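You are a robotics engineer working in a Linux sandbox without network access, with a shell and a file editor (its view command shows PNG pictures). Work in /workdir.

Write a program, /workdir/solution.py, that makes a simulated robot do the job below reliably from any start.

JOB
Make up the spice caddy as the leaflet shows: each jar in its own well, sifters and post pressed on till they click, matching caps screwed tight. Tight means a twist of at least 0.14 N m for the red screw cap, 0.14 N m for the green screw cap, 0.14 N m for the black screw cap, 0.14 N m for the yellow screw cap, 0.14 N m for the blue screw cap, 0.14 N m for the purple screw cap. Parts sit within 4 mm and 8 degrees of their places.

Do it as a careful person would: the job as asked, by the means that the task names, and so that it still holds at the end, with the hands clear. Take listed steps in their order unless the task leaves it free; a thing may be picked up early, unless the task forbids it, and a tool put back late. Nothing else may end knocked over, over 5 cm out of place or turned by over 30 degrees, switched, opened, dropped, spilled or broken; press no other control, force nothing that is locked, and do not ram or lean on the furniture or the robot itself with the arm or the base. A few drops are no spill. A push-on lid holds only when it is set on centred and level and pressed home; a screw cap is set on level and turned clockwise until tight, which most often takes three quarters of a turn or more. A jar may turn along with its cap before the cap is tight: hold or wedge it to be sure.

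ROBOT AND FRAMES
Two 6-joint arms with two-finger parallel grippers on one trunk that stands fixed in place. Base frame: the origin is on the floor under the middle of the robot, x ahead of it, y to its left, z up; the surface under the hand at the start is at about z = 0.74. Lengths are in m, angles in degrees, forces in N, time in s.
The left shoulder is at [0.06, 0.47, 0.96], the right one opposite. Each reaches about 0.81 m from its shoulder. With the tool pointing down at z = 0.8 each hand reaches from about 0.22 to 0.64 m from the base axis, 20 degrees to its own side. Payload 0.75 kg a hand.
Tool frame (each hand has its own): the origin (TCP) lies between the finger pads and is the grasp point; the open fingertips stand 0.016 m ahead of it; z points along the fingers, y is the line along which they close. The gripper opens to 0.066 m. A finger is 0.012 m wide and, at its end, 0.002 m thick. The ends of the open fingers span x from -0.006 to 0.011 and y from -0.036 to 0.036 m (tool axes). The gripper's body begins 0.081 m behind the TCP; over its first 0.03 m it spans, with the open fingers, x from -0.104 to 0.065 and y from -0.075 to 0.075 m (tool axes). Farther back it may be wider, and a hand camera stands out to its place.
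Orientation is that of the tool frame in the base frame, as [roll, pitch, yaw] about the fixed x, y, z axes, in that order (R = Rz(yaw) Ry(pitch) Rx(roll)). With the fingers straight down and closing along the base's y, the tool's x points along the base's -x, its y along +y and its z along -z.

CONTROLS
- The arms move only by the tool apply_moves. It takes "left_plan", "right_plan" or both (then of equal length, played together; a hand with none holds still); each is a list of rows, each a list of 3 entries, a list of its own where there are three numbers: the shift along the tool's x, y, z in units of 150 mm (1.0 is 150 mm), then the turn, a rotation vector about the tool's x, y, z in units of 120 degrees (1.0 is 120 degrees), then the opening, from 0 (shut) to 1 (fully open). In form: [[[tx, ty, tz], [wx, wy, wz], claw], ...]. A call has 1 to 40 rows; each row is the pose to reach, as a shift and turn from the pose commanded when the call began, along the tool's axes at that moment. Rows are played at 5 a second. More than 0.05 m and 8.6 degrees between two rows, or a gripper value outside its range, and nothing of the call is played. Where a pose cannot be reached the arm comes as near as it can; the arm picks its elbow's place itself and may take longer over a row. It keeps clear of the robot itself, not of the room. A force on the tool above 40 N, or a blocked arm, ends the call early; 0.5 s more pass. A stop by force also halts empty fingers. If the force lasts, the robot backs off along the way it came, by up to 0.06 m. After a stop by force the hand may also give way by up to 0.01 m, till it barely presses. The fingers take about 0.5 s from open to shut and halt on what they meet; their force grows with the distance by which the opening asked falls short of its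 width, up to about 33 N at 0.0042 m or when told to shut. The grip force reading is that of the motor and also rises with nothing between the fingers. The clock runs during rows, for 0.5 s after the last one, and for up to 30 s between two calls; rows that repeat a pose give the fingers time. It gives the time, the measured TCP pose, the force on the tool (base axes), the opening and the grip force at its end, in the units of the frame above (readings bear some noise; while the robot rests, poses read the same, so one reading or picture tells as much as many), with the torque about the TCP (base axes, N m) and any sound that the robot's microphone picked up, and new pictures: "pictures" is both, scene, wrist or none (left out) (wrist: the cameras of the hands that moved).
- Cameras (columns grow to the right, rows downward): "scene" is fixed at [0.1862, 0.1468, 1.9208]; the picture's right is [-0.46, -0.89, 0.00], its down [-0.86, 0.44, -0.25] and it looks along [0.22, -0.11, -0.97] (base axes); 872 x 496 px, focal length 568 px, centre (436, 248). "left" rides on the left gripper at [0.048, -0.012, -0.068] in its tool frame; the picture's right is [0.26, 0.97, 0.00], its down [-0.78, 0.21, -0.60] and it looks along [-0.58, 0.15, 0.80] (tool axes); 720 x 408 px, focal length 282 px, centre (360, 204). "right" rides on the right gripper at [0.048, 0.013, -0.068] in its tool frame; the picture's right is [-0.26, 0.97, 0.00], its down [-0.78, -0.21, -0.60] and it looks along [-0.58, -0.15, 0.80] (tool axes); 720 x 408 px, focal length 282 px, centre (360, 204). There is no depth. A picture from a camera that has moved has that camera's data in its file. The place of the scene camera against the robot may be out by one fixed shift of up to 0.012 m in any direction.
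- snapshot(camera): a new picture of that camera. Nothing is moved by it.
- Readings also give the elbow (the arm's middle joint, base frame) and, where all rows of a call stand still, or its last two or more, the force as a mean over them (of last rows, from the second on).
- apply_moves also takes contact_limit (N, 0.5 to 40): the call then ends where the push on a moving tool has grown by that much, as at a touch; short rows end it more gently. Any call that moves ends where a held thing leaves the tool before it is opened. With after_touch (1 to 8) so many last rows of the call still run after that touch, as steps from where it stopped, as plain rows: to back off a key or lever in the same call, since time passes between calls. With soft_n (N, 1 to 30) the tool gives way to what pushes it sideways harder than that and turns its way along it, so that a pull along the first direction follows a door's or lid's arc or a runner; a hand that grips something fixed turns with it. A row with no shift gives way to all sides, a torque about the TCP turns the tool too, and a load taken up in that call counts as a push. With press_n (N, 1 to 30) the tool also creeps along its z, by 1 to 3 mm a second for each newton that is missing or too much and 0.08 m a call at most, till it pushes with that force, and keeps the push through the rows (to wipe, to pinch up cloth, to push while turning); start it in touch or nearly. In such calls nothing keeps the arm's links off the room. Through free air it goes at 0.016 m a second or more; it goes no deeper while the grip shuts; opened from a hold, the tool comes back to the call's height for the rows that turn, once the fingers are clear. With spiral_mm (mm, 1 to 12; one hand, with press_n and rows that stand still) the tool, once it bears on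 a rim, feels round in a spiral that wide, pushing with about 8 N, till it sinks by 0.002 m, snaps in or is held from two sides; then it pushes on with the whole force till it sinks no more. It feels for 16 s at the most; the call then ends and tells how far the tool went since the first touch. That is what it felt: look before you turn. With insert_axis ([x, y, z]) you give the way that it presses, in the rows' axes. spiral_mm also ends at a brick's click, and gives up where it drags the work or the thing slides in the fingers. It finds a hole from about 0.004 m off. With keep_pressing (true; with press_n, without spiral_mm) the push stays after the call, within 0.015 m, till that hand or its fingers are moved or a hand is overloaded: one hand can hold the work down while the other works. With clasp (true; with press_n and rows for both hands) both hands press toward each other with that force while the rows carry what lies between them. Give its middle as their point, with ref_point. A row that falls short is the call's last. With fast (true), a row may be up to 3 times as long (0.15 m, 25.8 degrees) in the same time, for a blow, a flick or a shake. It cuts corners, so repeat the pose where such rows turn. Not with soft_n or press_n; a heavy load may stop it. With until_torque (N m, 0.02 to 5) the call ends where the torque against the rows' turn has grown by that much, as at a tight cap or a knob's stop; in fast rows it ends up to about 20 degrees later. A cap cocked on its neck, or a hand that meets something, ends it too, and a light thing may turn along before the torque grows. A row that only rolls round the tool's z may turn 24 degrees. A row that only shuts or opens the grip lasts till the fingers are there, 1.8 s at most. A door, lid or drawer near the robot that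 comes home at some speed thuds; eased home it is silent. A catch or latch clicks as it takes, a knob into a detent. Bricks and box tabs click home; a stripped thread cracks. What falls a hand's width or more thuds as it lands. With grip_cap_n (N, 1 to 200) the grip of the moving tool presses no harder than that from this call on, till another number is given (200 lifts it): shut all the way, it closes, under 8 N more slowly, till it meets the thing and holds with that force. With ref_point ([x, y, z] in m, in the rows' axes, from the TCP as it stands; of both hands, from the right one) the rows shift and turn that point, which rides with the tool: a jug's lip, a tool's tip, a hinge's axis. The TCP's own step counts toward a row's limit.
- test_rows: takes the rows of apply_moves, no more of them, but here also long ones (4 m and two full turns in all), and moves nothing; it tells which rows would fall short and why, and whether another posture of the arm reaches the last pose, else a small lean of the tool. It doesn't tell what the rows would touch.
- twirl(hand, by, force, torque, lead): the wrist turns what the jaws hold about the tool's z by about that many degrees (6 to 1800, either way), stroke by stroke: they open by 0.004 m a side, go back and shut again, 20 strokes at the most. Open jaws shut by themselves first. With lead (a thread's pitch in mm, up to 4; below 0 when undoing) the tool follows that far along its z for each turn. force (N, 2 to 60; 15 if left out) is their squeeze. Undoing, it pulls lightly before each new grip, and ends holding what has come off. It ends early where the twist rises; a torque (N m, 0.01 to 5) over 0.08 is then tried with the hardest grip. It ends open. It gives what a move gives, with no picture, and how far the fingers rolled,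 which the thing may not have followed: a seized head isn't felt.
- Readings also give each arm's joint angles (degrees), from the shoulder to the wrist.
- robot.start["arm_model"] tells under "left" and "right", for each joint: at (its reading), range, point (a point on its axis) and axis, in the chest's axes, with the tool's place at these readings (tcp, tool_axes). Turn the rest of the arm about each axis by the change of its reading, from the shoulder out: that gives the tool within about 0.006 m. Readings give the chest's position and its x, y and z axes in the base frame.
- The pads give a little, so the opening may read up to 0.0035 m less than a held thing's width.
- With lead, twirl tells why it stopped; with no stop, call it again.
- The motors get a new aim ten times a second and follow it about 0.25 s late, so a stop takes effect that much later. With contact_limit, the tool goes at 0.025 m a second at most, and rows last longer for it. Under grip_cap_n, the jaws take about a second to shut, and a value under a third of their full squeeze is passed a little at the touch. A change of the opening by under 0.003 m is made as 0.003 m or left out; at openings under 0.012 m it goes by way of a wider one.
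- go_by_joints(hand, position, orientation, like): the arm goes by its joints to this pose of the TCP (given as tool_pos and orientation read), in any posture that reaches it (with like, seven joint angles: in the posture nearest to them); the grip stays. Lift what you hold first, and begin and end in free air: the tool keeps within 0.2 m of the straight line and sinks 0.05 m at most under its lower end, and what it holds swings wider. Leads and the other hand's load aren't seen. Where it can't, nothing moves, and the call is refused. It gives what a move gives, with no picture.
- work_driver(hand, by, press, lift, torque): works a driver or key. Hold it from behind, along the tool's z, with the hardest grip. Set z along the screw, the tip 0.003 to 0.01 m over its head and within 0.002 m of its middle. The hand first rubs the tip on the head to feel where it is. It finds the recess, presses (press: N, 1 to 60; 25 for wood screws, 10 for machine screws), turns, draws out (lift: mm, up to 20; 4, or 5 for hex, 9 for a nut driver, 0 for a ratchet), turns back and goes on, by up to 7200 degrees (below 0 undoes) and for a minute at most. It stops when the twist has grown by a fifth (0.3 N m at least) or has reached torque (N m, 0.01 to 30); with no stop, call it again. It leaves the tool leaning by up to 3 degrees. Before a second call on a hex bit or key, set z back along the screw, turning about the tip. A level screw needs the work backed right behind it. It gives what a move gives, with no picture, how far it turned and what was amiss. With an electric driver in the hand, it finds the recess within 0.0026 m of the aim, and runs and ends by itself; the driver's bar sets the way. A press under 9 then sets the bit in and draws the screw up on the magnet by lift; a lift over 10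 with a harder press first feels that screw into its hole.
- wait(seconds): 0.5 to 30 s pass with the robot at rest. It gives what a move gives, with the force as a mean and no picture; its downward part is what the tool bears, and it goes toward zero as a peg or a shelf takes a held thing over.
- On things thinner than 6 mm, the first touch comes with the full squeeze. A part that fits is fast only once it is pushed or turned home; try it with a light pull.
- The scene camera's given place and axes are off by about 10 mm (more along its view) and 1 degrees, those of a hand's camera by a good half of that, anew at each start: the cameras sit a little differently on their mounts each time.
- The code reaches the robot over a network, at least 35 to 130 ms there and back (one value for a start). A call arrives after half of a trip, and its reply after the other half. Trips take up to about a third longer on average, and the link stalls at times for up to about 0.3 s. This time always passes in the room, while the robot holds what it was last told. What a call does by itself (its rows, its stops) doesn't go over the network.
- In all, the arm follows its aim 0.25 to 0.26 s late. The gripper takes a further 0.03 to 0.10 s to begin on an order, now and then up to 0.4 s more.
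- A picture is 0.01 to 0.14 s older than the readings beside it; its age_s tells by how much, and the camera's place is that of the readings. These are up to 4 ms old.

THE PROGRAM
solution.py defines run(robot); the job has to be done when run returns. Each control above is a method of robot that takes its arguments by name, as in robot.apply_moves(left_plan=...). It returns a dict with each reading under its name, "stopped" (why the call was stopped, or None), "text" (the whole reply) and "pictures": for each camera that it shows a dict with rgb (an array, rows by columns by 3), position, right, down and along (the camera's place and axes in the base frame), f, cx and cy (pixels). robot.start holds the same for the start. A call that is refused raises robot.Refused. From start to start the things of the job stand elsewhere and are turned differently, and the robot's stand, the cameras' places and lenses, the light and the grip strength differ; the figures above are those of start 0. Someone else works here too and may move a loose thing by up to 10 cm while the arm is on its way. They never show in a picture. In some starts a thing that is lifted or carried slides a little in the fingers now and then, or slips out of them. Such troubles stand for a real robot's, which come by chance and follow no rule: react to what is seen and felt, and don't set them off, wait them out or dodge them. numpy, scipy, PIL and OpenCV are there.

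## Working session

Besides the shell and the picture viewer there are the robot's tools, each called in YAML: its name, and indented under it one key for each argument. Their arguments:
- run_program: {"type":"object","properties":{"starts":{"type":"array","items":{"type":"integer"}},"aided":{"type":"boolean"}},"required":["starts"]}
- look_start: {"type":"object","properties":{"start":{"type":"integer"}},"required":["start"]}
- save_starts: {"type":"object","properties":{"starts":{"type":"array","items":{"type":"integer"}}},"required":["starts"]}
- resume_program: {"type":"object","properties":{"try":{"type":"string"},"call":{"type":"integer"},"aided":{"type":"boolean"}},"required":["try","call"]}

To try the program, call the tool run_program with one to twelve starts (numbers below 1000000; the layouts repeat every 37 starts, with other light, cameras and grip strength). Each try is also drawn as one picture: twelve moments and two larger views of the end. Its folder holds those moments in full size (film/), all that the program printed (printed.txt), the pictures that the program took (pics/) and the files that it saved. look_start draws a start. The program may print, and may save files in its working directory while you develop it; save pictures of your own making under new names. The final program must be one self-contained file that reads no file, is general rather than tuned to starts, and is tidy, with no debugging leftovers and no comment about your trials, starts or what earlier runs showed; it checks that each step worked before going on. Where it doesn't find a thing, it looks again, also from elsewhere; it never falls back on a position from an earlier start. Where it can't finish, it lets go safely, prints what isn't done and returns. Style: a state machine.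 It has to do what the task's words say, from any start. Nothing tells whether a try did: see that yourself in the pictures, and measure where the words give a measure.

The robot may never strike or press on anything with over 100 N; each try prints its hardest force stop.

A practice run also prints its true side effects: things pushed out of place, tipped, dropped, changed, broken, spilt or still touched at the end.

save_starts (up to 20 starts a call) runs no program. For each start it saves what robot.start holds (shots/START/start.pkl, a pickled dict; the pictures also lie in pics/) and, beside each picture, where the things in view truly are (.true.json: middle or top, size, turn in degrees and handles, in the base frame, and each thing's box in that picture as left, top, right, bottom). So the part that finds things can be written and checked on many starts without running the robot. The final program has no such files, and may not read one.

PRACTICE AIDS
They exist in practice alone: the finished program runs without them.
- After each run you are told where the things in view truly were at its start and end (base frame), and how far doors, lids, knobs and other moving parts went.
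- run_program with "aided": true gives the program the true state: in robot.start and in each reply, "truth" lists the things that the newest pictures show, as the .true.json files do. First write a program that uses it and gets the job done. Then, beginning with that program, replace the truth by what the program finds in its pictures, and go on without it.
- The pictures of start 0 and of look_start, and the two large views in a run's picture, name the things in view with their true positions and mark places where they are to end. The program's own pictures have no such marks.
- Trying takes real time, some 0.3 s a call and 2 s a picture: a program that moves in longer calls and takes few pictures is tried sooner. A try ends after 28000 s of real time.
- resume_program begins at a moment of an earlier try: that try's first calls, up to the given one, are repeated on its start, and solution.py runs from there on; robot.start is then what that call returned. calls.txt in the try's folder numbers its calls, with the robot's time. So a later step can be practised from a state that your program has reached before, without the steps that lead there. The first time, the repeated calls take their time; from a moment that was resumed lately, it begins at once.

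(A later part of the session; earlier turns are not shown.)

```bash
cd /workdir; cat src/a_head.py src/e_arm.py
```

```text
"""Makes up the spice caddy: six jars, six sifters, six caps and the post, in the leaflet's order.

The hand cameras find every part by its print or outline and calibrate the arms on the way.
The caddy is first slid to where the left hand can work on every well straight from above.
Parts that cannot be fitted as they lie are stood up or passed over the table.
The state machine is the class Job at the end of the file.
"""
import itertools
from functools import lru_cache
from operator import attrgetter, itemgetter

import cv2
import numpy as np
from numpy.linalg import inv, norm

cv2.setNumThreads(1)
rad, deg, by_cost, by_support = np.radians, np.degrees, itemgetter(0), attrgetter("support")

TABLE = 0.74
TABLE_WIDTH = 1.204
PAD, PAD_HALF = 0.01, np.array([0.165, 0.115])
LEAFLET_HALF, LEAFLET_LEAN, LEAFLET_MARGIN = (0.15, 0.21), rad(34), 0.015
SPICES = ("ONION", "SALT", "MUSTARD", "PEPPER", "THYME", "PAPRIKA")
WELLS = {spice: np.array([0.08 - 0.08 * (i % 3), 0.046 if i < 3 else -0.046, 0.0])
         for i, spice in enumerate(SPICES)}
CADDY_HALF = np.array([0.125, 0.095])
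CADDY_TOP, WELL_FLOOR, PIN_TOP = 0.0368, 0.010, 0.058
JAR_HALF, JAR_BODY, JAR_TOP = 0.0218, 0.083, 0.104
SIFTER_RADIUS, SIFTER_TOP = 0.019, 0.012
CAP_RADIUS, CAP_TOP = 0.0228, 0.026
POST_PROFILE = ((0, .0162), (.023, .0162), (.034, .0092), (.11, .0081), (.115, .011), (.12, .0145),
                (.125, .0163), (.136, .016), (.141, .013), (.1435, .007), (.1445, .002))
POST_TOP = POST_PROFILE[-1][0]
UP = np.array([0.0, 0.0, 1.0])


# ---------------------------------------------------------------- geometry

def turn(axis, angle):
    """Rotation matrices about a coordinate axis (0, 1 or 2), for one angle or an array."""
    i, j = (axis + 1) % 3, (axis + 2) % 3
    out = np.zeros(np.shape(angle) + (3, 3))
    out[..., axis, axis] = 1
    out[..., i, i] = out[..., j, j] = np.cos(angle)
    out[..., j, i] = np.sin(angle)
    out[..., i, j] = -out[..., j, i]
    return out


def frame(rotation=np.eye(3), origin=(0, 0, 0)):
    shape = np.broadcast_shapes(np.shape(rotation)[:-2], np.shape(origin)[:-1])
    out = np.zeros(shape + (4, 4))
    out[..., :3, :3], out[..., :3, 3], out[..., 3, 3] = rotation, origin, 1
    return out


def shift(x=0.0, y=0.0, z=0.0):
    return frame(origin=(x, y, z))


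def carry(pose, points):
    """Points given in a frame (or in each of several), in the frame's parent."""
    points = np.asarray(points, float)
    if points.ndim == 1:
        return pose[..., :3, :3] @ points + pose[..., :3, 3]
    return points @ np.swapaxes(pose[..., :3, :3], -1, -2) + pose[..., None, :3, 3]


def unit(v):
    return v / (norm(v, axis=-1, keepdims=True) + 1e-12)


def from_rotvec(v):
    return cv2.Rodrigues(np.array(v, float))[0]


def to_rotvec(rotation):
    skew = (rotation - rotation.T)[[2, 0, 1], [1, 2, 0]] / 2
    return unit(skew) * np.arctan2(norm(skew), (np.trace(rotation) - 1) / 2)


def from_twist(v):
    return frame(from_rotvec(v[:3]), v[3:6])


def to_twist(pose):
    return np.r_[to_rotvec(pose[:3, :3]), pose[:3, 3]]


def swing(a, b):
    """The least rotation that takes the direction a to the direction b."""
    axis = np.cross(a, b)
    return from_rotvec(unit(axis) * np.arctan2(norm(axis), np.dot(a, b)))


def tilt_of(pose):
    return deg(np.arccos(np.clip(pose[..., 2, 2], -1, 1)))


def yaw_of(pose):
    return np.arctan2(pose[..., 1, 0], pose[..., 0, 0])


def levelled(pose):
    """The pose turned so that its most nearly vertical axis is vertical."""
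    k = np.argmax(abs(pose[2, :3]))
    return frame(swing(pose[:3, k], UP * np.sign(pose[2, k])) @ pose[:3, :3], pose[:3, 3])


def on_table(pose):
    return frame(turn(2, yaw_of(pose)), np.r_[pose[:2, 3], TABLE])


def grid(*axes):
    return np.stack(np.meshgrid(*axes, indexing="ij"), -1).reshape(-1, len(axes))


# ---------------------------------------------------------------- kinematics

SHOULDERS = {"left": np.array([0.06, 0.47, 0.96]), "right": np.array([0.06, -0.47, 0.96])}
UPPER_ARM, FOREARM, HAND = np.array([0.05955, 0.0, 0.3]), 0.3, 0.199744
FLANGE = np.array([[0.0, 0, 1], [0, 1, 0], [-1, 0, 0]])
JOINT_LOW, JOINT_HIGH = rad([-170, -95, 26, -165, 14, -166]), rad([170, 70, 160, 165, 119, 166])


def pointing(yaw, lean=0.0, roll=0.0):
    """The tool pointing down, leant outward along the heading yaw and rolled about its z."""
    return turn(2, yaw) @ turn(1, np.pi - lean) @ turn(2, roll)


def elbow_of(side, q):
    return SHOULDERS[side] + turn(2, q[..., 0]) @ turn(1, q[..., 1]) @ UPPER_ARM


def forward(side, q):
    fore = turn(2, q[..., 0]) @ turn(1, q[..., 1] + q[..., 2] - np.pi / 2)
    tool = fore @ turn(0, q[..., 3]) @ turn(1, q[..., 4]) @ turn(0, q[..., 5]) @ FLANGE
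    return frame(tool, elbow_of(side, q) + fore[..., 0] * FOREARM + tool[..., 2] * HAND)


def inverse(side, pose):
    """Joint angles for tool poses; out of reach the arm comes out straight, past its limits."""
    wrist = pose[..., :3, 3] - pose[..., :3, 2] * HAND - SHOULDERS[side]
    span, upper = norm(wrist, axis=-1), norm(UPPER_ARM)
    waist, rise = np.arctan2(wrist[..., 1], wrist[..., 0]), np.arcsin(wrist[..., 2] / span)
    near = np.arccos(np.clip((upper ** 2 + span ** 2 - FOREARM ** 2) / (2 * upper * span), -1, 1))
    far = np.arccos(np.clip((FOREARM ** 2 + span ** 2 - upper ** 2) / (2 * FOREARM * span), -1, 1))
    lift = np.pi / 2 - rise - near - np.arctan2(UPPER_ARM[0], UPPER_ARM[2])
    rest = turn(1, rise - far) @ turn(2, -waist) @ pose[..., :3, :3] @ FLANGE.T
    return np.stack([waist, lift, far - rise + np.pi / 2 - lift,
                     np.arctan2(rest[..., 1, 0], -rest[..., 2, 0]),
                     np.arccos(np.clip(rest[..., 0, 0], -1, 1)),
                     np.arctan2(rest[..., 0, 1], rest[..., 0, 2])], -1)


def joint_room(q):
    """How far the joints are from the nearest limit."""
    return np.minimum(q - JOINT_LOW, JOINT_HIGH - q).min(-1)


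# ---------------------------------------------------------------- arms

# What an arm's readings may be out by: its joints, its camera's mount and its base.
ERROR_SPREAD = np.array([.016, .008, .008, .05, .025, .035, .007, .007, .007, .004, .004, .006,
                         .004, .007, 1e-5, .004, .003, .002])
PLAY, SAG = rad([0.5, 1.45, 0.8, 0.15, 0, 0.5]) / 2, rad([0, -0.35, 0, 0, 0, 0])
STIFFNESS = np.array([2, 4.7, 3.5, 1.6, 1.6, 0.5]) / rad(1)
WIDEST = 0.066
TCP, FINGERTIP = np.zeros(3), np.array([0.003, 0, 0.016])


class Trouble(Exception):
    """A step did not work out; the job takes stock and tries again."""


def between(first, last, count):
    """Poses evenly spaced on the straight way from one to another, both included."""
    spin = to_rotvec(last[:3, :3] @ first[:3, :3].T)
    return np.array([frame(from_rotvec(spin * t) @ first[:3, :3], first[:3, 3] + (last - first)[:3, 3] * t)
                     for t in np.linspace(0, 1, count)])


def resampled(points, lengths):
    """The polyline cut into equal pieces no longer than 1, given the lengths of its sections."""
    run = np.r_[0, np.cumsum(lengths + 1e-9)]
    at = np.linspace(0, run[-1], int(run[-1]) + 2)
    return np.transpose([np.interp(at, run, column) for column in np.transpose(points)])


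def in_steps(path, step):
    return resampled(path, abs(np.diff(path, axis=0)).max(1) / step)


class Arm:
    """One arm, steered by its joint readings so as to make up for its play and softness."""

    def __init__(self, robot, side):
        self.robot, self.side, self.shoulder = robot, side, SHOULDERS[side]
        self.errors = np.zeros(len(ERROR_SPREAD))
        self.claw, self.held, self.in_hand, self.sounds = 1.0, None, None, ""
        self.shunned, self.way_back, self.wedging = [], None, False
        self.note(robot.start)
        self.aim, self.bias = self.read, SAG
        picture = robot.start["pictures"][side]
        u, _, v = np.linalg.svd(np.c_[picture["right"], picture["down"], picture["along"]])
        self.given_mount = inv(forward(side, self.read)) @ frame(u @ v, picture["position"])
        self.last_view = View(self, picture)

    def note(self, reply):
        roll, pitch, yaw = rad(reply[self.side + "_orientation"])
        rotation = turn(2, yaw) @ turn(1, pitch) @ turn(0, roll)
        self.read = inverse(self.side, frame(rotation, reply[self.side + "_tool_pos"]))
        self.force, self.twist = np.array(reply[self.side + "_contact_force"]), reply[self.side + "_ft_torque"][2]
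        self.width = reply[self.side + "_width"]
        self.sounds += str(reply.get("heard") or "")
        self.reply = reply  #D

    def base(self, errors):
        return shift(*self.shoulder) @ from_twist(errors[12:]) @ shift(*-self.shoulder)

    def camera_at(self, read, errors):
        return self.base(errors) @ forward(self.side, read + errors[:6]) @ self.given_mount @ from_twist(errors[6:12])

    def tool_at(self, read):
        return self.base(self.errors) @ forward(self.side, read + self.errors[:6])

    def joints_for(self, pose):
        return inverse(self.side, inv(self.base(self.errors)) @ pose) - self.errors[:6]

    def reaches(self, pose):
        return joint_room(self.joints_for(pose)) > 0

    def within_reach(self, pose):
        """The pose, drawn in level toward the shoulder if it is too far away."""
        wrist = carry(pose, -UP * HAND) - self.shoulder
        excess = norm(wrist[:2]) - np.sqrt(max(0.596 ** 2 - wrist[2] ** 2, 0))
        return shift(*-unit(wrist[:2]) * max(excess, 0)) @ pose

    @property
    def mount(self):
        return self.given_mount @ from_twist(self.errors[6:12])

    @property
    def pose(self):
        return self.tool_at(self.read)

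    @property
    def clicked(self):
        """Whether something has clicked home, and has not popped off again."""
        return max(self.sounds.rfind("snap"), self.sounds.rfind("click")) > self.sounds.rfind("pop")

    @property
    def slack(self):
        return np.clip(self.aim - self.read - self.bias, -PLAY, PLAY)

    def jacobian(self, point):
        """How each joint turns the tool and moves a point that rides with it (base axes)."""
        here, moved = self.pose, self.tool_at(self.read + np.eye(6) * 1e-5)
        return 1e5 * np.transpose([np.r_[to_rotvec(m[:3, :3] @ here[:3, :3].T), carry(m - here, point)] for m in moved])

    def play(self, aims, **options):
        """Sends joint aims as rows. Any stop but the one asked for is trouble."""
        steps = inv(forward(self.side, self.aim)) @ forward(self.side, np.array(aims))
        twists = np.unwrap([to_twist(step) for step in steps], axis=0)
        rows = [[(t[3:] / 0.15).tolist(), (deg(t[:3]) / 120).tolist(), self.claw] for t in twists]
        reply = self.robot.apply_moves(**{self.side + "_plan": rows}, **options)
        self.note(reply)
        first, self.aim = self.aim, self.read if reply["stopped"] else aims[-1]
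        if reply["stopped"] and "torque" not in reply["stopped"]:
            path = in_steps(np.r_[[first], aims] - self.bias, rad(0.5))
            path = path[:norm(path - self.read, axis=1).argmin() + 1][-13:]
            path += np.outer(np.linspace(0, 1, len(path)), self.read - path[-1])
            self.way_back = None if "left the tool" in reply["stopped"] else path[::-1]
            raise Trouble(reply["stopped"])
        return reply

    def sweep(self, aims, step=0.04):
        """Goes through joint aims in rows of at most step (m)."""
        aims = in_steps(np.r_[[self.aim], aims], rad(1))
        poses = forward(self.side, aims)
        change = np.diff(poses, axis=0)
        rows = resampled(aims, np.maximum(norm(change[:, :3, 3], axis=1) / step,
                                          norm(change[:, :3, :3], axis=(1, 2)) / rad(8.2) / np.sqrt(2)))[1:]
        for part in np.array_split(rows, (len(rows) + 20) // 21):
            self.play(part)

    def learn(self, motion, gain):
        """Updates how far the aims must lie beyond the readings, given which way each joint ran."""
        miss = self.aim - self.read - self.bias
        self.bias = self.bias + gain * (miss - np.where(motion != 0, motion * PLAY, np.clip(miss, -PLAY, PLAY)))

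    def follow(self, path, step=0.04):
        path = in_steps(np.r_[[self.read], path], rad(0.5))
        slacks = [self.slack]
        for motion in np.diff(path, axis=0):
            slacks.append(np.clip(slacks[-1] + 2 * motion, -PLAY, PLAY))
        self.sweep((path + self.bias + slacks)[1:], step)
        if abs(self.read - path[-1]).max() > rad(7):
            D("short", deg(self.read - path[-1]).round(1), self.reply["text"][:300])  #D
            self.aim, self.bias = self.read, SAG
            raise Trouble("the arm fell short")
        motion = path[-1] - path[max(-len(path), -8)]
        self.learn(np.sign(motion) * (abs(motion) > rad(0.3)), 0.5)

    def resync(self):
        """In free air, a large bias means that the commanded pose is not where it is thought to be."""
        if abs(self.bias - SAG)[[0, 1, 2, 4]].max() > rad(2):
            D("resync", deg(self.bias).round(1))  #D
            self.aim, self.bias = self.aim - self.bias + SAG, SAG

    def glide(self, goal, step=0.025):
        path = self.joints_for(between(self.pose, self.within_reach(goal), 8)[1:])
        self.follow(np.clip(path, JOINT_LOW - rad(3), JOINT_HIGH + rad(3)), step)

    def nudge(self, goal, point, way, push=0.0):
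        """One small step, made with as few of the big joints as will do; gives how far it is meant to go."""
        before, slack, slopes = self.read, self.slack, self.jacobian(point)
        wanted, best = self.joints_for(goal) - before, (np.inf,)
        weighted = np.r_[slopes[:3] / rad(0.8), (np.eye(3) - 0.75 * np.outer(way, way)) @ slopes[3:] / 0.0003]
        for big in grid((0, 1), (0, 1), (0, 1)):
            motion = np.linalg.lstsq(weighted * np.r_[big, 1, 1, 1], weighted @ wanted, rcond=1e-4)[0]
            unrest = big @ np.where((motion * slack)[:3] < 0, 1.5, 0.3)
            best = min(best, (norm(weighted @ (motion - wanted)) ** 2 + unrest, motion), key=by_cost)
        motion = best[1]
        self.sweep([before + motion + self.bias + np.clip(slack + 12 * motion, -PLAY, PLAY)
                    + push * way @ slopes[3:] / STIFFNESS], 0.009)
        if not push:
            self.learn(np.sign(self.read - before) * (abs(self.read - before) > rad(0.15)), 0.3)
        return way @ slopes[3:] @ motion

    def creep(self, goal, way, point=TCP, tolerance=0.0015, longest=0.02, depth=0.001):
        """Steps along way to the goal, keeping a point on the line; gives how far short it stalled."""
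        def offsets():
            error = carry(goal - self.pose, point)
            return error @ way, norm(error - error @ way * way)

        push, (ahead, aside) = 0.0, offsets()
        trace = []  #D
        for count in range(16):
            in_line = aside < tolerance * max(1, count / 8)
            if (ahead < depth and in_line) or push > 6:
                break
            step = min(max(ahead * 0.6, 0.003), ahead, longest) if in_line else min((ahead - 0.001) / 2, longest)
            step = max(step, 0.0016) if in_line else max(step, min(0, ahead + 0.002))
            meant = self.nudge(shift(*way * (step - ahead)) @ goal, point, way, push)
            before, (ahead, aside) = ahead, offsets()
            stuck = meant > 0.0007 and before - ahead < meant / 4
            push = (push + (4 if self.force @ way < -7 else 1.5)) * stuck
            trace.append("%.1f/%.1f" % (ahead * 1e3, aside * 1e3))  #D
        D("  creep", *trace, self.force.round())  #D
        return ahead

    def press(self, force, point=TCP):
        """Bears straight down with about that force (N) from where the tool is."""
        load = -force * self.jacobian(point)[5] / STIFFNESS
        self.sweep([self.read + self.bias + load + np.sign(load) * PLAY * (0, 1, 1, 0, 0, 0)], 0.01)

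    def ease_off(self):
        """Stops pushing, and goes a little way back if the last move ran into something."""
        self.bias = SAG
        try:
            if self.way_back is None:
                self.press(0)
            else:
                self.follow(self.way_back, 0.012)
        finally:
            self.way_back = None

    def roll_to(self, angle, step=10, **options):
        """Turns the last joint alone, by step degrees a row; gives whether that was stopped."""
        ends = np.array([self.aim, np.r_[self.aim[:5], angle]])
        return bool(self.play(in_steps(ends, rad(step))[1:], **options)["stopped"])

    def open_to(self, width):
        claw, self.claw = self.claw, float(min(1, width / WIDEST))
        if claw != self.claw:
            self.play([self.aim])

    def view(self):
        picture = self.play([self.aim], pictures="wrist")["pictures"][self.side]
        self.last_view = View(self, picture)
        return self.last_view
```

```bash
cd /workdir; cat src/f_plan.py
```

```text
# ---------------------------------------------------------------- the room

# Solids of each kind of thing: middle, half size and the radius of the upright edges.
SOLIDS = {
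    "jar": [((0, 0, JAR_BODY / 2), (JAR_HALF, JAR_HALF, JAR_BODY / 2), .004), ((0, 0, .093), (.019, .019, .011), .019)],
    "sifter": [((0, 0, SIFTER_TOP / 2), (SIFTER_RADIUS, SIFTER_RADIUS, SIFTER_TOP / 2), SIFTER_RADIUS)],
    "cap": [((0, 0, CAP_TOP / 2), (CAP_RADIUS, CAP_RADIUS, CAP_TOP / 2), CAP_RADIUS)],
    "post": [((0, 0, .014), (.016, .016, .014), .016), ((0, 0, .07), (.009, .009, .05), .009),
             ((0, 0, .13), (.016, .016, .014), .016)],
    "caddy": [((0, 0, CADDY_TOP / 2), (*CADDY_HALF, CADDY_TOP / 2), 0),
              ((0, 0, PIN_TOP / 2), (.006, .006, PIN_TOP / 2), 0)],
    "pad": [((0, 0, 0), (*PAD_HALF, PAD - 0.003), .012)],
    "leaflet": [((.12 + x / 2, 0, z / 2), (.12 - x / 2, LEAFLET_HALF[1] + LEAFLET_MARGIN, z / 2), 0)
                for z in (.03, .06, .09, .13, .18, .26) for x in [0.85 * (z - .03) * np.tan(LEAFLET_LEAN)]],
}
TALLEST = TABLE + PAD + JAR_TOP
SIGHT = 0.08
MOST_FAILURES, MOST_MOVES = 8, 10
SEAT_HEIGHT = {"jar": WELL_FLOOR, "sifter": 0.095, "cap": -0.006, "post": CADDY_TOP}
FLAT_WITHIN = {"jar": 5, "sifter": 10, "cap": 8, "post": 2}


def box_distance(points, middle, half, corner=0.0):
    beyond = abs(points - middle) - half + (corner, corner, 0)
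    level = norm(np.maximum(beyond[..., :2], 0), axis=-1) + np.minimum(beyond[..., :2].max(-1), 0) - corner
    height = beyond[..., 2]
    return np.hypot(np.maximum(level, 0), np.maximum(height, 0)) + np.minimum(np.maximum(level, height), 0)


def distance_to(kind, points):
    return np.min([box_distance(points, *solid) for solid in SOLIDS[kind]], 0)


class Part:
    """A thing on the table; its pose is None while it is in a hand or not known.

    It is home once it has clicked or come tight, and done once that has been checked.
    """

    def __init__(self, kind, name="", pose=None):
        self.kind, self.name, self.pose = kind, name, pose
        self.last_seen, self.home, self.done = None, False, False
        self.moves, self.failures, self.trouble = 0, 0, ""

    def __str__(self):
        return f"{self.name.lower()} {self.kind}".strip()

    @property
    def step(self):
        """The leaflet's step in which the part is fitted."""
        return 2 + (self.name in SPICES[3:]) if self.kind == "jar" else {"sifter": 4, "cap": 5, "post": 6}[self.kind]

    @property
    def rank(self):
        """Within a step, troublesome parts come last; one that is under way, or stands upright, comes first."""
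        return self.step, self.failures // 2 + self.moves // 4, -self.moves, tilt_of(self.pose) > 45

    @property
    def given_up(self):
        return self.failures > MOST_FAILURES or self.moves > MOST_MOVES

    @property
    def centre(self):
        return centre_of(self.kind, self.pose)

    def lose(self):
        self.last_seen, self.pose = self.centre, None


class Room:
    """What is known of the table and the things on it.

    Till they have been made out, the wall and the leaflet are kept well clear of.
    """

    def __init__(self, fitter):
        self.fitter, self.front, self.wall = fitter, 0.2, 0.59
        self.chance = np.random.default_rng(0)
        self.caddy, self.leaflet, self.pads = Part("caddy"), Part("leaflet", pose=shift(0.66, 0.08, TABLE)), []
        self.loose = [Part(kind, name) for kind in ("jar", "sifter", "cap") for name in SPICES] + [Part("post")]

    def part(self, kind, name):
        return next(p for p in self.loose if (p.kind, p.name) == (kind, name))

    def base_of(self, part):
        """The thing that a part is fitted to."""
        below = {"sifter": "jar", "cap": "sifter"}.get(part.kind)
        return self.part(below, part.name) if below else self.caddy

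    def seat_of(self, part):
        """The pose in which a part is let go of; a cap has yet to be screwed down from there."""
        place = WELLS[part.name] if part.kind == "jar" else TCP
        return levelled(self.base_of(part).pose @ shift(*place + UP * SEAT_HEIGHT[part.kind]))

    def on_caddy(self, part):
        return part.pose is not None and (abs(carry(inv(self.caddy.pose), part.centre)[:2]) < CADDY_HALF).all()

    def on_seat(self, part):
        """Whether the part is on its seat, though perhaps not yet home."""
        return part.done or (self.is_due(part) and tilt_of(part.pose) < 20
                             and norm((part.pose - self.seat_of(part))[:3, 3]) < 0.012)

    def is_due(self, part):
        return not part.done and not part.given_up and (self.base_of(part).done or self.base_of(part) is self.caddy)

    def move_caddy(self, pose):
        for part in filter(self.on_caddy, self.loose):
            part.pose = pose @ inv(self.caddy.pose) @ part.pose
        self.caddy.pose = pose

    def settled(self, kind, pose):
        """The pose, put flat on the table or pad if it all but is."""
        flat = levelled(pose)
        gap = TABLE + floor_of(kind, flat) - self.ground(centre_of(kind, flat))
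        level = abs(pose[2, :3]).max() > np.cos(rad(FLAT_WITHIN[kind]))
        return shift(z=-gap) @ flat if level and abs(gap) < 0.004 else pose

    def things(self, without=()):
        return [p for p in (self.caddy, self.leaflet, *self.loose) if p.pose is not None and p not in without]

    def distances(self, points, without=(), ground=True):
        """From each point to the nearest obstacle, up to SIGHT. The table may be all but touched."""
        x, y, z = np.moveaxis(points, -1, 0)
        fixed = [np.full(x.shape, SIGHT), self.wall + 0.004 - y,
                 box_distance(points, (self.front, self.wall, 1.015), (0.265, 0.057, 0.02)),
                 box_distance(points, (0, 0, 0), (0.175, 1, 0.845)),
                 *(box_distance(points, shoulder, (0.07, 0.07, 0.12), 0.07) for shoulder in SHOULDERS.values()),
                 np.maximum(y - self.wall + TABLE_WIDTH + 0.05, z - TALLEST)]
        nearest = np.min(fixed + [z - TABLE + 0.003] * ground, 0)
        for thing in self.things(without) + self.pads * ground:
            size = SIGHT + max(norm(np.abs(middle) + half) for middle, half, _ in SOLIDS[thing.kind])
            origin = thing.pose[:3, 3]
            near = (abs(x - origin[0]) < size) & (abs(y - origin[1]) < size) & (z < origin[2] + size)
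            if near.any():
                nearest[near] = np.minimum(nearest[near], distance_to(thing.kind, carry(inv(thing.pose), points[near])))
        return nearest

    def clearance(self, arm, joints, opening, without=(), load=None, ground=True):
        """How near the arm comes to anything at each posture; load holds points that ride with the tool."""
        points, radii = arm_points(arm, joints, opening, load)
        return (self.distances(points, without, ground) - radii).min(-1)

    def ground(self, points, near=0.0):
        """The height of the table or pad under points."""
        under = [distance_to("pad", carry(inv(pad.pose), points) * (1, 1, 0)) < near for pad in self.pads]
        return TABLE + PAD * np.any(under + [np.zeros(points.shape[:-1], bool)], 0)


@lru_cache(None)
def hand_model(wedging):
    """Points on the hand (tool frame), how each goes along y with the opening, and their radii.

    Fingers that may wedge a neighbour aside count as being as thin as their tips.
    """
    sections = np.array(FINGER_SECTIONS)[::-1]
    sections[:, 3] = np.maximum(sections[:, 3] - 0.014 * wedging, sections[-1, 3])
    finger = []
    for z in (.016, .009, .001, -.008, -.018, -.029, -.041, -.055, -.069):
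        low, high, thick = (np.interp(z, sections[:, 0], sections[:, k]) for k in (1, 2, 3))
        finger += [(low, 0, z), (high, 0, z), (low, .7 * thick, z), (high, .7 * thick, z), ((low + high) / 2, thick, z)]
    rim = grid(np.linspace(-1, 1, 5), np.linspace(-1, 1, 5), (0,))
    rim = rim[abs(rim).max(1) == 1]
    body = np.r_[grid((-.026, .026), np.linspace(-.06, .06, 9), (-.081,)),
                 grid(np.linspace(-.026, .026, 5), (-.075, .075), (-.081, -.104)),
                 rim * (.013, .036, 0) + (.053, 0, -.066), grid((.067,), (-.036, 0, .036), (-.095,)),
                 rim * (.021, .023, 0) + (-.083, 0, -.098), grid((-.104,), (-.023, 0, .023), (-.111, -.124, -.137))]
    wrist = grid((0,), (0,), (-.125, -.16, -.2))
    counts = [len(finger), len(finger), len(body), len(wrist)]
    return (np.r_[finger, np.multiply(finger, (1, -1, 1)), body, wrist],
            np.repeat([0.5, -0.5, 0, 0], counts)[:, None] * (0, 1, 0), np.repeat([0, 0, 0, 0.036], counts))


def arm_points(arm, joints, opening, load=None):
    """Balls that cover the hand, its load and the forearm at each posture: middles and radii."""
    points, spread, radii = hand_model(arm.wedging)
    poses = arm.tool_at(joints)
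    wrist, elbow = carry(poses, -UP * HAND)[:, None], elbow_of(arm.side, joints)[:, None]
    groups = [carry(poses, points + spread * np.reshape(opening, (-1, 1, 1))),
              wrist + (elbow - wrist) * np.linspace(0.15, 1, 6)[:, None],
              carry(poses, np.zeros((0, 3)) if load is None else load)]
    return np.concatenate(groups, 1), np.r_[radii, np.full(6, 0.034), np.zeros(groups[2].shape[1])]


def load_of(arm):
    return carry(arm.in_hand, hull_of(arm.held.kind)) if arm.held else None


def route(room, arm, goal, lowest=0.0):
    """A clear path of joint readings to the goal's, no higher than it needs to be, or None."""
    ends, load, opening = np.array([arm.read, goal]), load_of(arm), max(arm.width, arm.claw * WIDEST)
    poses, at_ends = arm.tool_at(ends), room.clearance(arm, ends, opening, load=load)

    def climb(pose, height):
        top = arm.within_reach(shift(z=max(0, height - pose[2, 3])) @ pose)
        return arm.joints_for(between(pose, top, 4)[1:])

    def judged(vias):
        """How much clearance the path through the vias lacks, whether it is safe, and the path."""
        path = in_steps(np.r_[ends[:1], np.clip(vias, JOINT_LOW, JOINT_HIGH), ends[1:]], rad(1))
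        marks = carry(arm.tool_at(path), grid((-.1, .1), (0,), (0, .05)))
        travel = norm(np.diff(marks, axis=0), axis=2).max(1)
        samples = resampled(np.c_[path, np.r_[0, np.cumsum(travel)]], travel / 0.015)
        gone, clear = samples[:, 6], room.clearance(arm, samples[:, :6], opening, load=load)
        needed = np.minimum(0.022, np.minimum(at_ends[0] + gone * 0.1, at_ends[1] + gone[::-1] * 0.1) - 0.005)
        lack = np.maximum(0, needed - clear)
        return (lack ** 2).sum(), lack.max() < 0.014 and clear.min() > min(0.004, *at_ends) - 0.002, path, vias

    best = (np.inf,)
    heights = np.arange(max(poses[:, 2, 3].min(), lowest), 1.1, 0.03)
    for tucked, height in itertools.product((False, True), np.r_[heights, 1.1]):
        rise, fall = climb(poses[0], height), climb(poses[1], height)[::-1]
        middle = (rise[-1] + fall[0]) / 2
        if tucked:
            middle[1:5] = inverse(arm.side, frame(pointing(0), np.r_[arm.shoulder[:2] + (0.36, 0), height]))[1:5]
        best = min(best, judged(np.r_[rise, [middle], fall]), key=by_cost)
        if best[0] == 0:
            break
    for _ in range(250):
        if best[0] < 0.003 ** 2:
            break
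        bump = np.exp(-0.5 * ((np.arange(7) - room.chance.integers(7)) / room.chance.uniform(0.3, 1.5)) ** 2)
        best = min(best, judged(best[3] + np.outer(bump, room.chance.normal(0, rad([3, 3, 3, 7, 6, 10])))), key=by_cost)
    if best[0]:  #D
        D("route margin", round(best[0] ** .5, 4), best[1], _, at_ends.round(3), poses[:, :3, 3].round(2).tolist())  #D
    return best[2] if best[1] else None


# ---------------------------------------------------------------- grasps and places

class Grasps:
    """The ways to hold one kind of part: tool poses in its frame, openings and costs."""

    def __init__(self, kind):
        rows = []

        def add(spins, pitches, spot, pinch, width, cost, cants=(0,)):
            for spin, pitch, cant, spare in itertools.product(rad(spins), pitches, cants, (0.021, 0.01)):
                rotation = turn(2, spin) @ turn(1, np.pi - rad(pitch))
                square, canted = (frame(rotation @ turn(0, rad(c)), spot) @ shift(*-np.array(pinch)) for c in (0, cant))
                rows.append((canted, square, width, min(WIDEST, width + spare), pitch,
                             cost(pitch) + abs(cant) / 8 + (spare < 0.02) * 0.9))

        all_round, square_on = np.arange(0, 360, 15), np.arange(0, 360, 90)
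        leans = np.r_[0, np.kron((10, 20, 30, 39, 46, 54, 62, 70), (1, -1))]
        if kind == "jar":
            def awkward(pitch):
                return abs(pitch) / 40 + 2.5 * (-65 < pitch < 0)
            add(square_on, np.arange(-30, 31, 15), UP * 0.072, (-0.005, 0, 0), 2 * JAR_HALF, awkward)
            add(square_on, np.r_[-135:-29:15, 30:136:15], UP * 0.058, TCP, 2 * JAR_HALF, awkward, (0, 12, -12))
            add(square_on, np.arange(45, 136, 15), UP * 0.058, UP * 0.009, 2 * JAR_HALF, lambda p: 4 + p / 40)
            add(square_on, (-135, -120, -90, 90, 120, 135), UP * 0.024, TCP, 2 * JAR_HALF, lambda p: 7, (0, 12, -12))
        elif kind == "sifter":
            add(all_round, leans, UP * 0.0075, (0.0025, 0, 0.0112), 2 * SIFTER_RADIUS, lambda p: (p / 25) ** 2)
        elif kind == "cap":
            add(all_round, leans, UP * 0.015, (0.001, 0, 0.004), 2 * CAP_RADIUS, lambda p: (p / 25) ** 2)
            add(all_round, (46, -46, 54, -54), UP * 0.018, (0.002, 0, 0.01), 2 * CAP_RADIUS, lambda p: 9)
        elif kind == "post":
            pitches = np.r_[-120:-14:15, 0:121:15]
            add(all_round, pitches, UP * 0.13, (0.001, 0, 0.004), 0.032, lambda p: abs(p) / 90 + 0.5 * (p < 0))
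            for height, depth in itertools.product((0.05, 0.072), (0.003, 0.011)):
                add(all_round, pitches[abs(pitches) >= 60], UP * height, (0.002, 0, depth), 0.016,
                    lambda p: 1 + 80 * depth)
        else:
            add((90, 270), leans, (-0.04, -0.046, CADDY_TOP - 0.001), TCP, 0.035, lambda p: (p / 30) ** 2)
        self.poses, self.squared, self.widths, self.openings, self.pitches, self.costs = map(np.array, zip(*rows))


grasps_of = lru_cache(None)(Grasps)
BACK_OFF = {"jar": 0.065, "sifter": 0.04, "cap": 0.05, "post": 0.05, "caddy": 0.05}
SINK = {"jar": CADDY_TOP - WELL_FLOOR, "sifter": 0.009, "cap": 0.018, "post": PIN_TOP - CADDY_TOP, "caddy": 0.0}
HOVER = {"jar": 0.045, "sifter": 0.025, "cap": 0.034, "post": 0.115, "caddy": 0.012}
FITTING_PITCHES = {"jar": (0, 45), "sifter": (-20, 20), "cap": (-20, 20), "post": (-15, 15), "caddy": (-90, 90)}


def posture_cost(arm, poses):
    """Small for tool poses that the arm takes with ease, infinite for those it cannot take."""
    joints = arm.joints_for(poses)
    spare, lean = deg(joint_room(joints)), 180 - tilt_of(poses)
    cost = np.maximum(0, 1 - spare / 12) + (np.maximum(0, lean - 35) / 25) ** 2 + (joints[..., 3] / 2.5) ** 2
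    cost += sum(2 * np.exp(-(norm(joints - posture, axis=-1) / rad(35)) ** 2) for posture in arm.shunned[-4:])
    return np.where((spare > (0.6 if arm.wedging else 2)) & (lean < 68), cost + 0.1 * abs(joints[..., 5]), np.inf)


def crowding_cost(room, arm, poses, backs, openings, without):
    """The cost of coming near things on the straight ways between tool poses and poses farther back."""
    clear = np.min([room.clearance(arm, arm.joints_for(poses + (backs - poses) * t), openings, without, ground=False)
                    for t in (0, 0.3, 0.65, 1)], 0)
    points, radii = arm_points(arm, arm.joints_for(poses), openings)
    above = (points[..., 2] - radii - room.ground(points, 0.005)).min(1)
    under_sill = np.clip((points[..., 1].max(1) - room.wall + 0.07) / 0.03, 0, 1.5)
    cost = (np.maximum(0, 0.016 - clear) / 0.007) ** 2 + (np.maximum(0, 0.002 - above) / 0.003) ** 2 + under_sill
    return np.where((clear > 0.002) & (above > -0.001), cost, np.inf)


def best_of(room, arm, holds, goals, prices, rise, without):
    """The cheapest pair of a hold and a goal for a part, to be set down from rise above it."""
    poses = goals[None] @ holds[0][:, None]
    costs = holds[2][:, None] + prices + posture_cost(arm, poses)
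    costs[~arm.reaches(shift(z=rise) @ poses)] = np.inf
    order, best = cheapest(costs.ravel(), 1200), (np.inf, 0, None)
    for start in range(0, len(order), 100):
        i, j = np.unravel_index(order[start:start + 100], costs.shape)
        if costs[i[0], j[0]] >= best[0] - 0.1:
            break
        backs = shift(z=0.05) @ poses[i, j], poses[i, j] @ shift(z=-0.05)
        total = costs[i, j] + np.maximum(*(crowding_cost(room, arm, poses[i, j], back, holds[1][i] + 0.01, without)
                                           for back in backs))
        if total.min() < best[0]:
            best = total.min(), i[total.argmin()], goals[j[total.argmin()]]
    return best


def best_place(room, arm, part, holds, seat, avoid=()):
    """The cheapest way to put a part on its seat, or else down: (cost, hold's index, the part's pose).

    holds are tool poses in the part's frame, with the widths and the costs of these grips.
    """
    if seat is not None:
        goals = spun(seat, {"jar": 4, "caddy": 1}.get(part.kind, 24))
        beneath = [p for p in room.loose if p.done and p.name == part.name]
        return best_of(room, arm, holds, goals, 0, HOVER[part.kind] - 0.004, [part] + beneath)
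    if part.kind in ("sifter", "cap"):
        return flat_place(room, arm, part, holds, avoid)
    best = (np.inf, 0, None)
    for places in (standing_places, lying_places):
        if best[0] > 8:
            best = min(best, best_of(room, arm, holds, *places(room, arm, part, avoid), 0.012, [part]), key=by_cost)
    return best


def flat_place(room, arm, part, holds, avoid):
    """The cheapest way to put down a sifter or cap: flat, or rim first if the hand cannot lean that far."""
    tools = holds[0]
    pitches, middle = np.arctan2(tools[:, 2, 0], -tools[:, 2, 2]), frame(origin=centre_of(part.kind, inv(tools)))
    eased = tools @ middle @ frame(turn(1, np.clip(pitches, -rad(46), rad(46)) - pitches)) @ inv(middle)
    cost, i, flat = best_of(room, arm, (eased, *holds[1:]), *standing_places(room, arm, part, avoid), 0.012, [part])
    if flat is None:
        return cost, i, None
    pose = flat @ eased[i] @ inv(tools[i])
    return cost, i, shift(z=floor_of(part.kind, flat) - floor_of(part.kind, pose)) @ pose


def usable_grasps(room, arm, part, pose, among=slice(None)):
    """The indices and costs of the best grasps by which the arm can take the part at this pose."""
    grasps = grasps_of(part.kind)
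    poses = pose @ grasps.poses
    backs = poses @ shift(z=-BACK_OFF[part.kind])
    costs = np.where(arm.reaches(backs), grasps.costs + posture_cost(arm, poses), np.inf)
    chosen = cheapest(costs, len(costs))[among]
    for some in np.array_split(chosen, len(chosen) // 150 + 1) if len(chosen) else ():
        costs[some] += crowding_cost(room, arm, poses[some], backs[some], grasps.openings[some], [part])
    chosen = chosen[cheapest(costs[chosen], 80)]
    return chosen, costs[chosen]


def wedging_grasps(room, arm, part):
    """Grasps for which the fingers may wedge a neighbour aside, graze the table and come close to the leaflet."""
    leaflet = room.leaflet.pose
    side = np.sign(carry(inv(leaflet), part.centre)[1])
    arm.wedging, room.leaflet.pose = True, leaflet @ shift(y=-side * LEAFLET_MARGIN)
    found = usable_grasps(room, arm, part, shift(z=0.002) @ part.pose)
    arm.wedging, room.leaflet.pose = False, leaflet
    return found


def spun(poses, count):
    return (poses[..., None, :, :] @ frame(turn(2, np.arange(count) * 2 * np.pi / count))).reshape(-1, 4, 4)


def free_places(room, part, places, avoid):
    """The cost of the clutter round each pose of a part; infinite where it cannot rest."""
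    core = carry(places, np.outer(np.linspace(0.15, 0.85, 3), UP) * HEIGHTS[part.kind])
    around = (core[:, :, None] + turn(2, np.arange(8) * np.pi / 4)[:, :, 0] * 0.034).reshape(len(core), -1, 3)
    free = np.min([room.distances(core, [part], ground=False)]
                  + [distance_to("caddy", carry(inv(pose), core)) - 0.015 for pose in avoid], 0).min(1)
    good = (free > 0.038) & (np.ptp(room.ground(around), axis=1) == 0) & (around[..., 0].min(1) > room.front)
    away = norm(core[:, 1] - part.last_seen, axis=1)
    return np.where(good, 40 * (SIGHT - free) + 0.5 * away + part.moves * (away < 0.05), np.inf)


def cheapest(costs, count):
    return np.argsort(costs)[:min(count, np.isfinite(costs).sum())]


def table_spots(room, arm):
    spots = grid(np.arange(room.front + 0.04, 0.68, 0.02), np.arange(-0.4, room.wall - 0.085, 0.02), (TABLE,))
    spots = spots[norm((spots - arm.shoulder)[:, :2], axis=1) < 0.7]
    return np.c_[spots[:, :2], room.ground(spots)]


def standing_places(room, arm, part, avoid):
    """Free, level places from which the fitting hand can take the part upright: poses and costs."""
    places = frame(origin=table_spots(room, arm))
    radius = norm((places[:, :3, 3] - room.fitter.shoulder)[:, :2], axis=1)
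    costs = 3 + free_places(room, part, places, avoid) + np.interp(radius, (0, 0.33, 0.5, 0.75), (6.6, 0, 0, 3))
    if not len(avoid):
        costs += np.select([radius < 0.64, radius < 0.64 + 0.01 * part.failures], [0, 3], np.inf)
    chosen, turns = cheapest(costs, 60)[::3], 16
    places, costs = spun(places[chosen], turns).reshape(-1, turns, 4, 4), costs[chosen, None] + np.zeros(turns)
    distinct = turns // 4 if part.kind == "jar" else 1
    out_of_reach = 3 if len(avoid) else 12 if arm.held or tilt_of(part.pose) > 20 else np.inf
    for i, k in np.ndindex(len(places), distinct):
        taking = usable_grasps(room, room.fitter, part, places[i, k], slice(0, 120 // distinct, 5 - distinct))[1]
        costs[i, k::distinct] += taking.min(initial=out_of_reach)
    return places.reshape(-1, 4, 4), costs.ravel()


def lying_places(room, arm, part, avoid):
    """Free places to lay the part down, best so that the fitting hand can take it slantwise by its top."""
    lying = frame(turn(1, -np.pi / 2), UP * hull_of(part.kind)[:, 0].max()) @ shift(z=-HEIGHTS[part.kind] / 2)
    grasps, spots, count = grasps_of(part.kind), table_spots(room, arm), 4 if part.kind == "jar" else 24
    from_above = (lying @ grasps.poses)[:, 2, 2] < 0.001 - np.sin(rad(grasps.pitches))
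    poses, prices = [], []
    for heading in rad(np.arange(0, 360, 30)):
        places = frame(turn(2, heading), spots) @ lying
        clutter = free_places(room, part, places, avoid)
        places, clutter = places[np.isfinite(clutter)], clutter[np.isfinite(clutter)]
        for pitch, price in ((45, 6), (75, 13), (105, 18)):
            grasp = np.where(from_above & (grasps.pitches == pitch), grasps.costs, np.inf).argmin()
            tools = places @ grasps.poses[grasp]
            backs = tools @ shift(z=-BACK_OFF[part.kind])
            costs = price + clutter + posture_cost(room.fitter, np.array([tools, backs])).mean(0)
            some = cheapest(costs, 30)
            if len(some):
                costs = costs[some] + crowding_cost(room, room.fitter, tools[some], backs[some], 0.054, [part])
                poses += list(spun(places[some[cheapest(costs, 5)]], count))
                prices += list(np.repeat(costs[cheapest(costs, 5)], count))
    return np.reshape(poses, (-1, 4, 4)), np.array(prices)


def plan_move(room, arms, part, seat, avoid=()):
    """How to take the part to its seat, or else to a handier place: (arm, grasp's index, seat or None)."""
    grasps, plans = grasps_of(part.kind), []
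    usable = [(arm, *usable_grasps(room, arm, part, part.pose)) for arm in arms]
    if part.failures and not any(len(chosen) for _, chosen, _ in usable):
        usable = [(arm, *wedging_grasps(room, arm, part)) for arm in arms]
    for to_seat in (True, False) if seat is not None else (False,):
        for arm, chosen, costs in (u for u in usable if len(u[1])):
            if to_seat:
                pitches = grasps.pitches[chosen]
                costs = np.where(pitches == np.clip(pitches, *FITTING_PITCHES[part.kind]), costs, np.inf)
            cost, i, _ = best_place(room, arm, part, (grasps.squared[chosen], grasps.widths[chosen], costs),
                                    seat if to_seat else None, avoid)
            if np.isfinite(cost):
                plans.append((cost, arm, chosen[i], seat if to_seat else None))
        if part.kind == "caddy" or (plans and (part.moves or min(plan[0] for plan in plans) < 4)):
            break
    D("plans", str(part), [(round(float(c), 1), a.side, int(grasps.pitches[g]), s is not None) for c, a, g, s in plans])  #D
    return min(plans, key=by_cost)[1:] if plans else None


def well_reach(poses):
    """For caddy poses, the distance from the left shoulder to the farthest well."""
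    return norm((carry(poses, list(WELLS.values())) - SHOULDERS["left"])[..., :2], axis=-1).max(-1)


WELL_REACH = 0.583


def caddy_berth(room):
    """Where to slide the caddy so that the left hand can point straight down at every well."""
    start, best = room.caddy.pose, (np.inf, None)
    yaw = yaw_of(start)
    options = grid(np.arange(room.front + 0.09, 0.56, 0.005), np.arange(-0.02, 0.26, 0.005),
                   yaw + np.clip(-np.pi / 2 - yaw, -rad(20), rad(20)) * np.array([0, 0.5, 1]))
    poses = frame(turn(2, options[:, 2]), np.c_[options[:, :2], np.full(len(options), TABLE)])
    rims = carry(poses, hull_of("caddy")[::2] * (1, 1, 0))
    gaps = np.min([distance_to("pad", carry(inv(pad.pose), rims)).min(1) for pad in room.pads]
                  + [rims[..., 0].min(1) - room.front + 0.005], 0)
    costs = (10 * norm(poses[:, :3, 3] - start[:3, 3], axis=1) + abs(options[:, 2] - yaw)
             + 150 * np.maximum(0, 0.016 - gaps) + 150 * np.maximum(0, well_reach(poses) - WELL_REACH + 0.012))
    costs[(gaps < 0.002) | (well_reach(poses) > WELL_REACH)] = np.inf
    for k in np.argsort(costs)[:min(150, np.isfinite(costs).sum())]:
        cost = costs[k] + 0.4 * len(in_the_way(room, poses[k]))
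        if cost < best[0]:
            best = cost, poses[k]
    return best[1]


def in_the_way(room, berth):
    """The loose parts that lie on the caddy, or that it would meet on its way to the berth."""
    track, parts = inv(between(room.caddy.pose, berth, 8)), []
    for part in room.loose:
        if part.pose is not None and not room.on_seat(part):
            gaps = distance_to("caddy", carry(track @ part.pose, hull_of(part.kind)) * (1, 1, 0) + UP * 0.02).min(1)
            if gaps.min() < np.clip(gaps[0] - 0.002, 0.004, 0.014):
                parts.append(part)
    return parts
```

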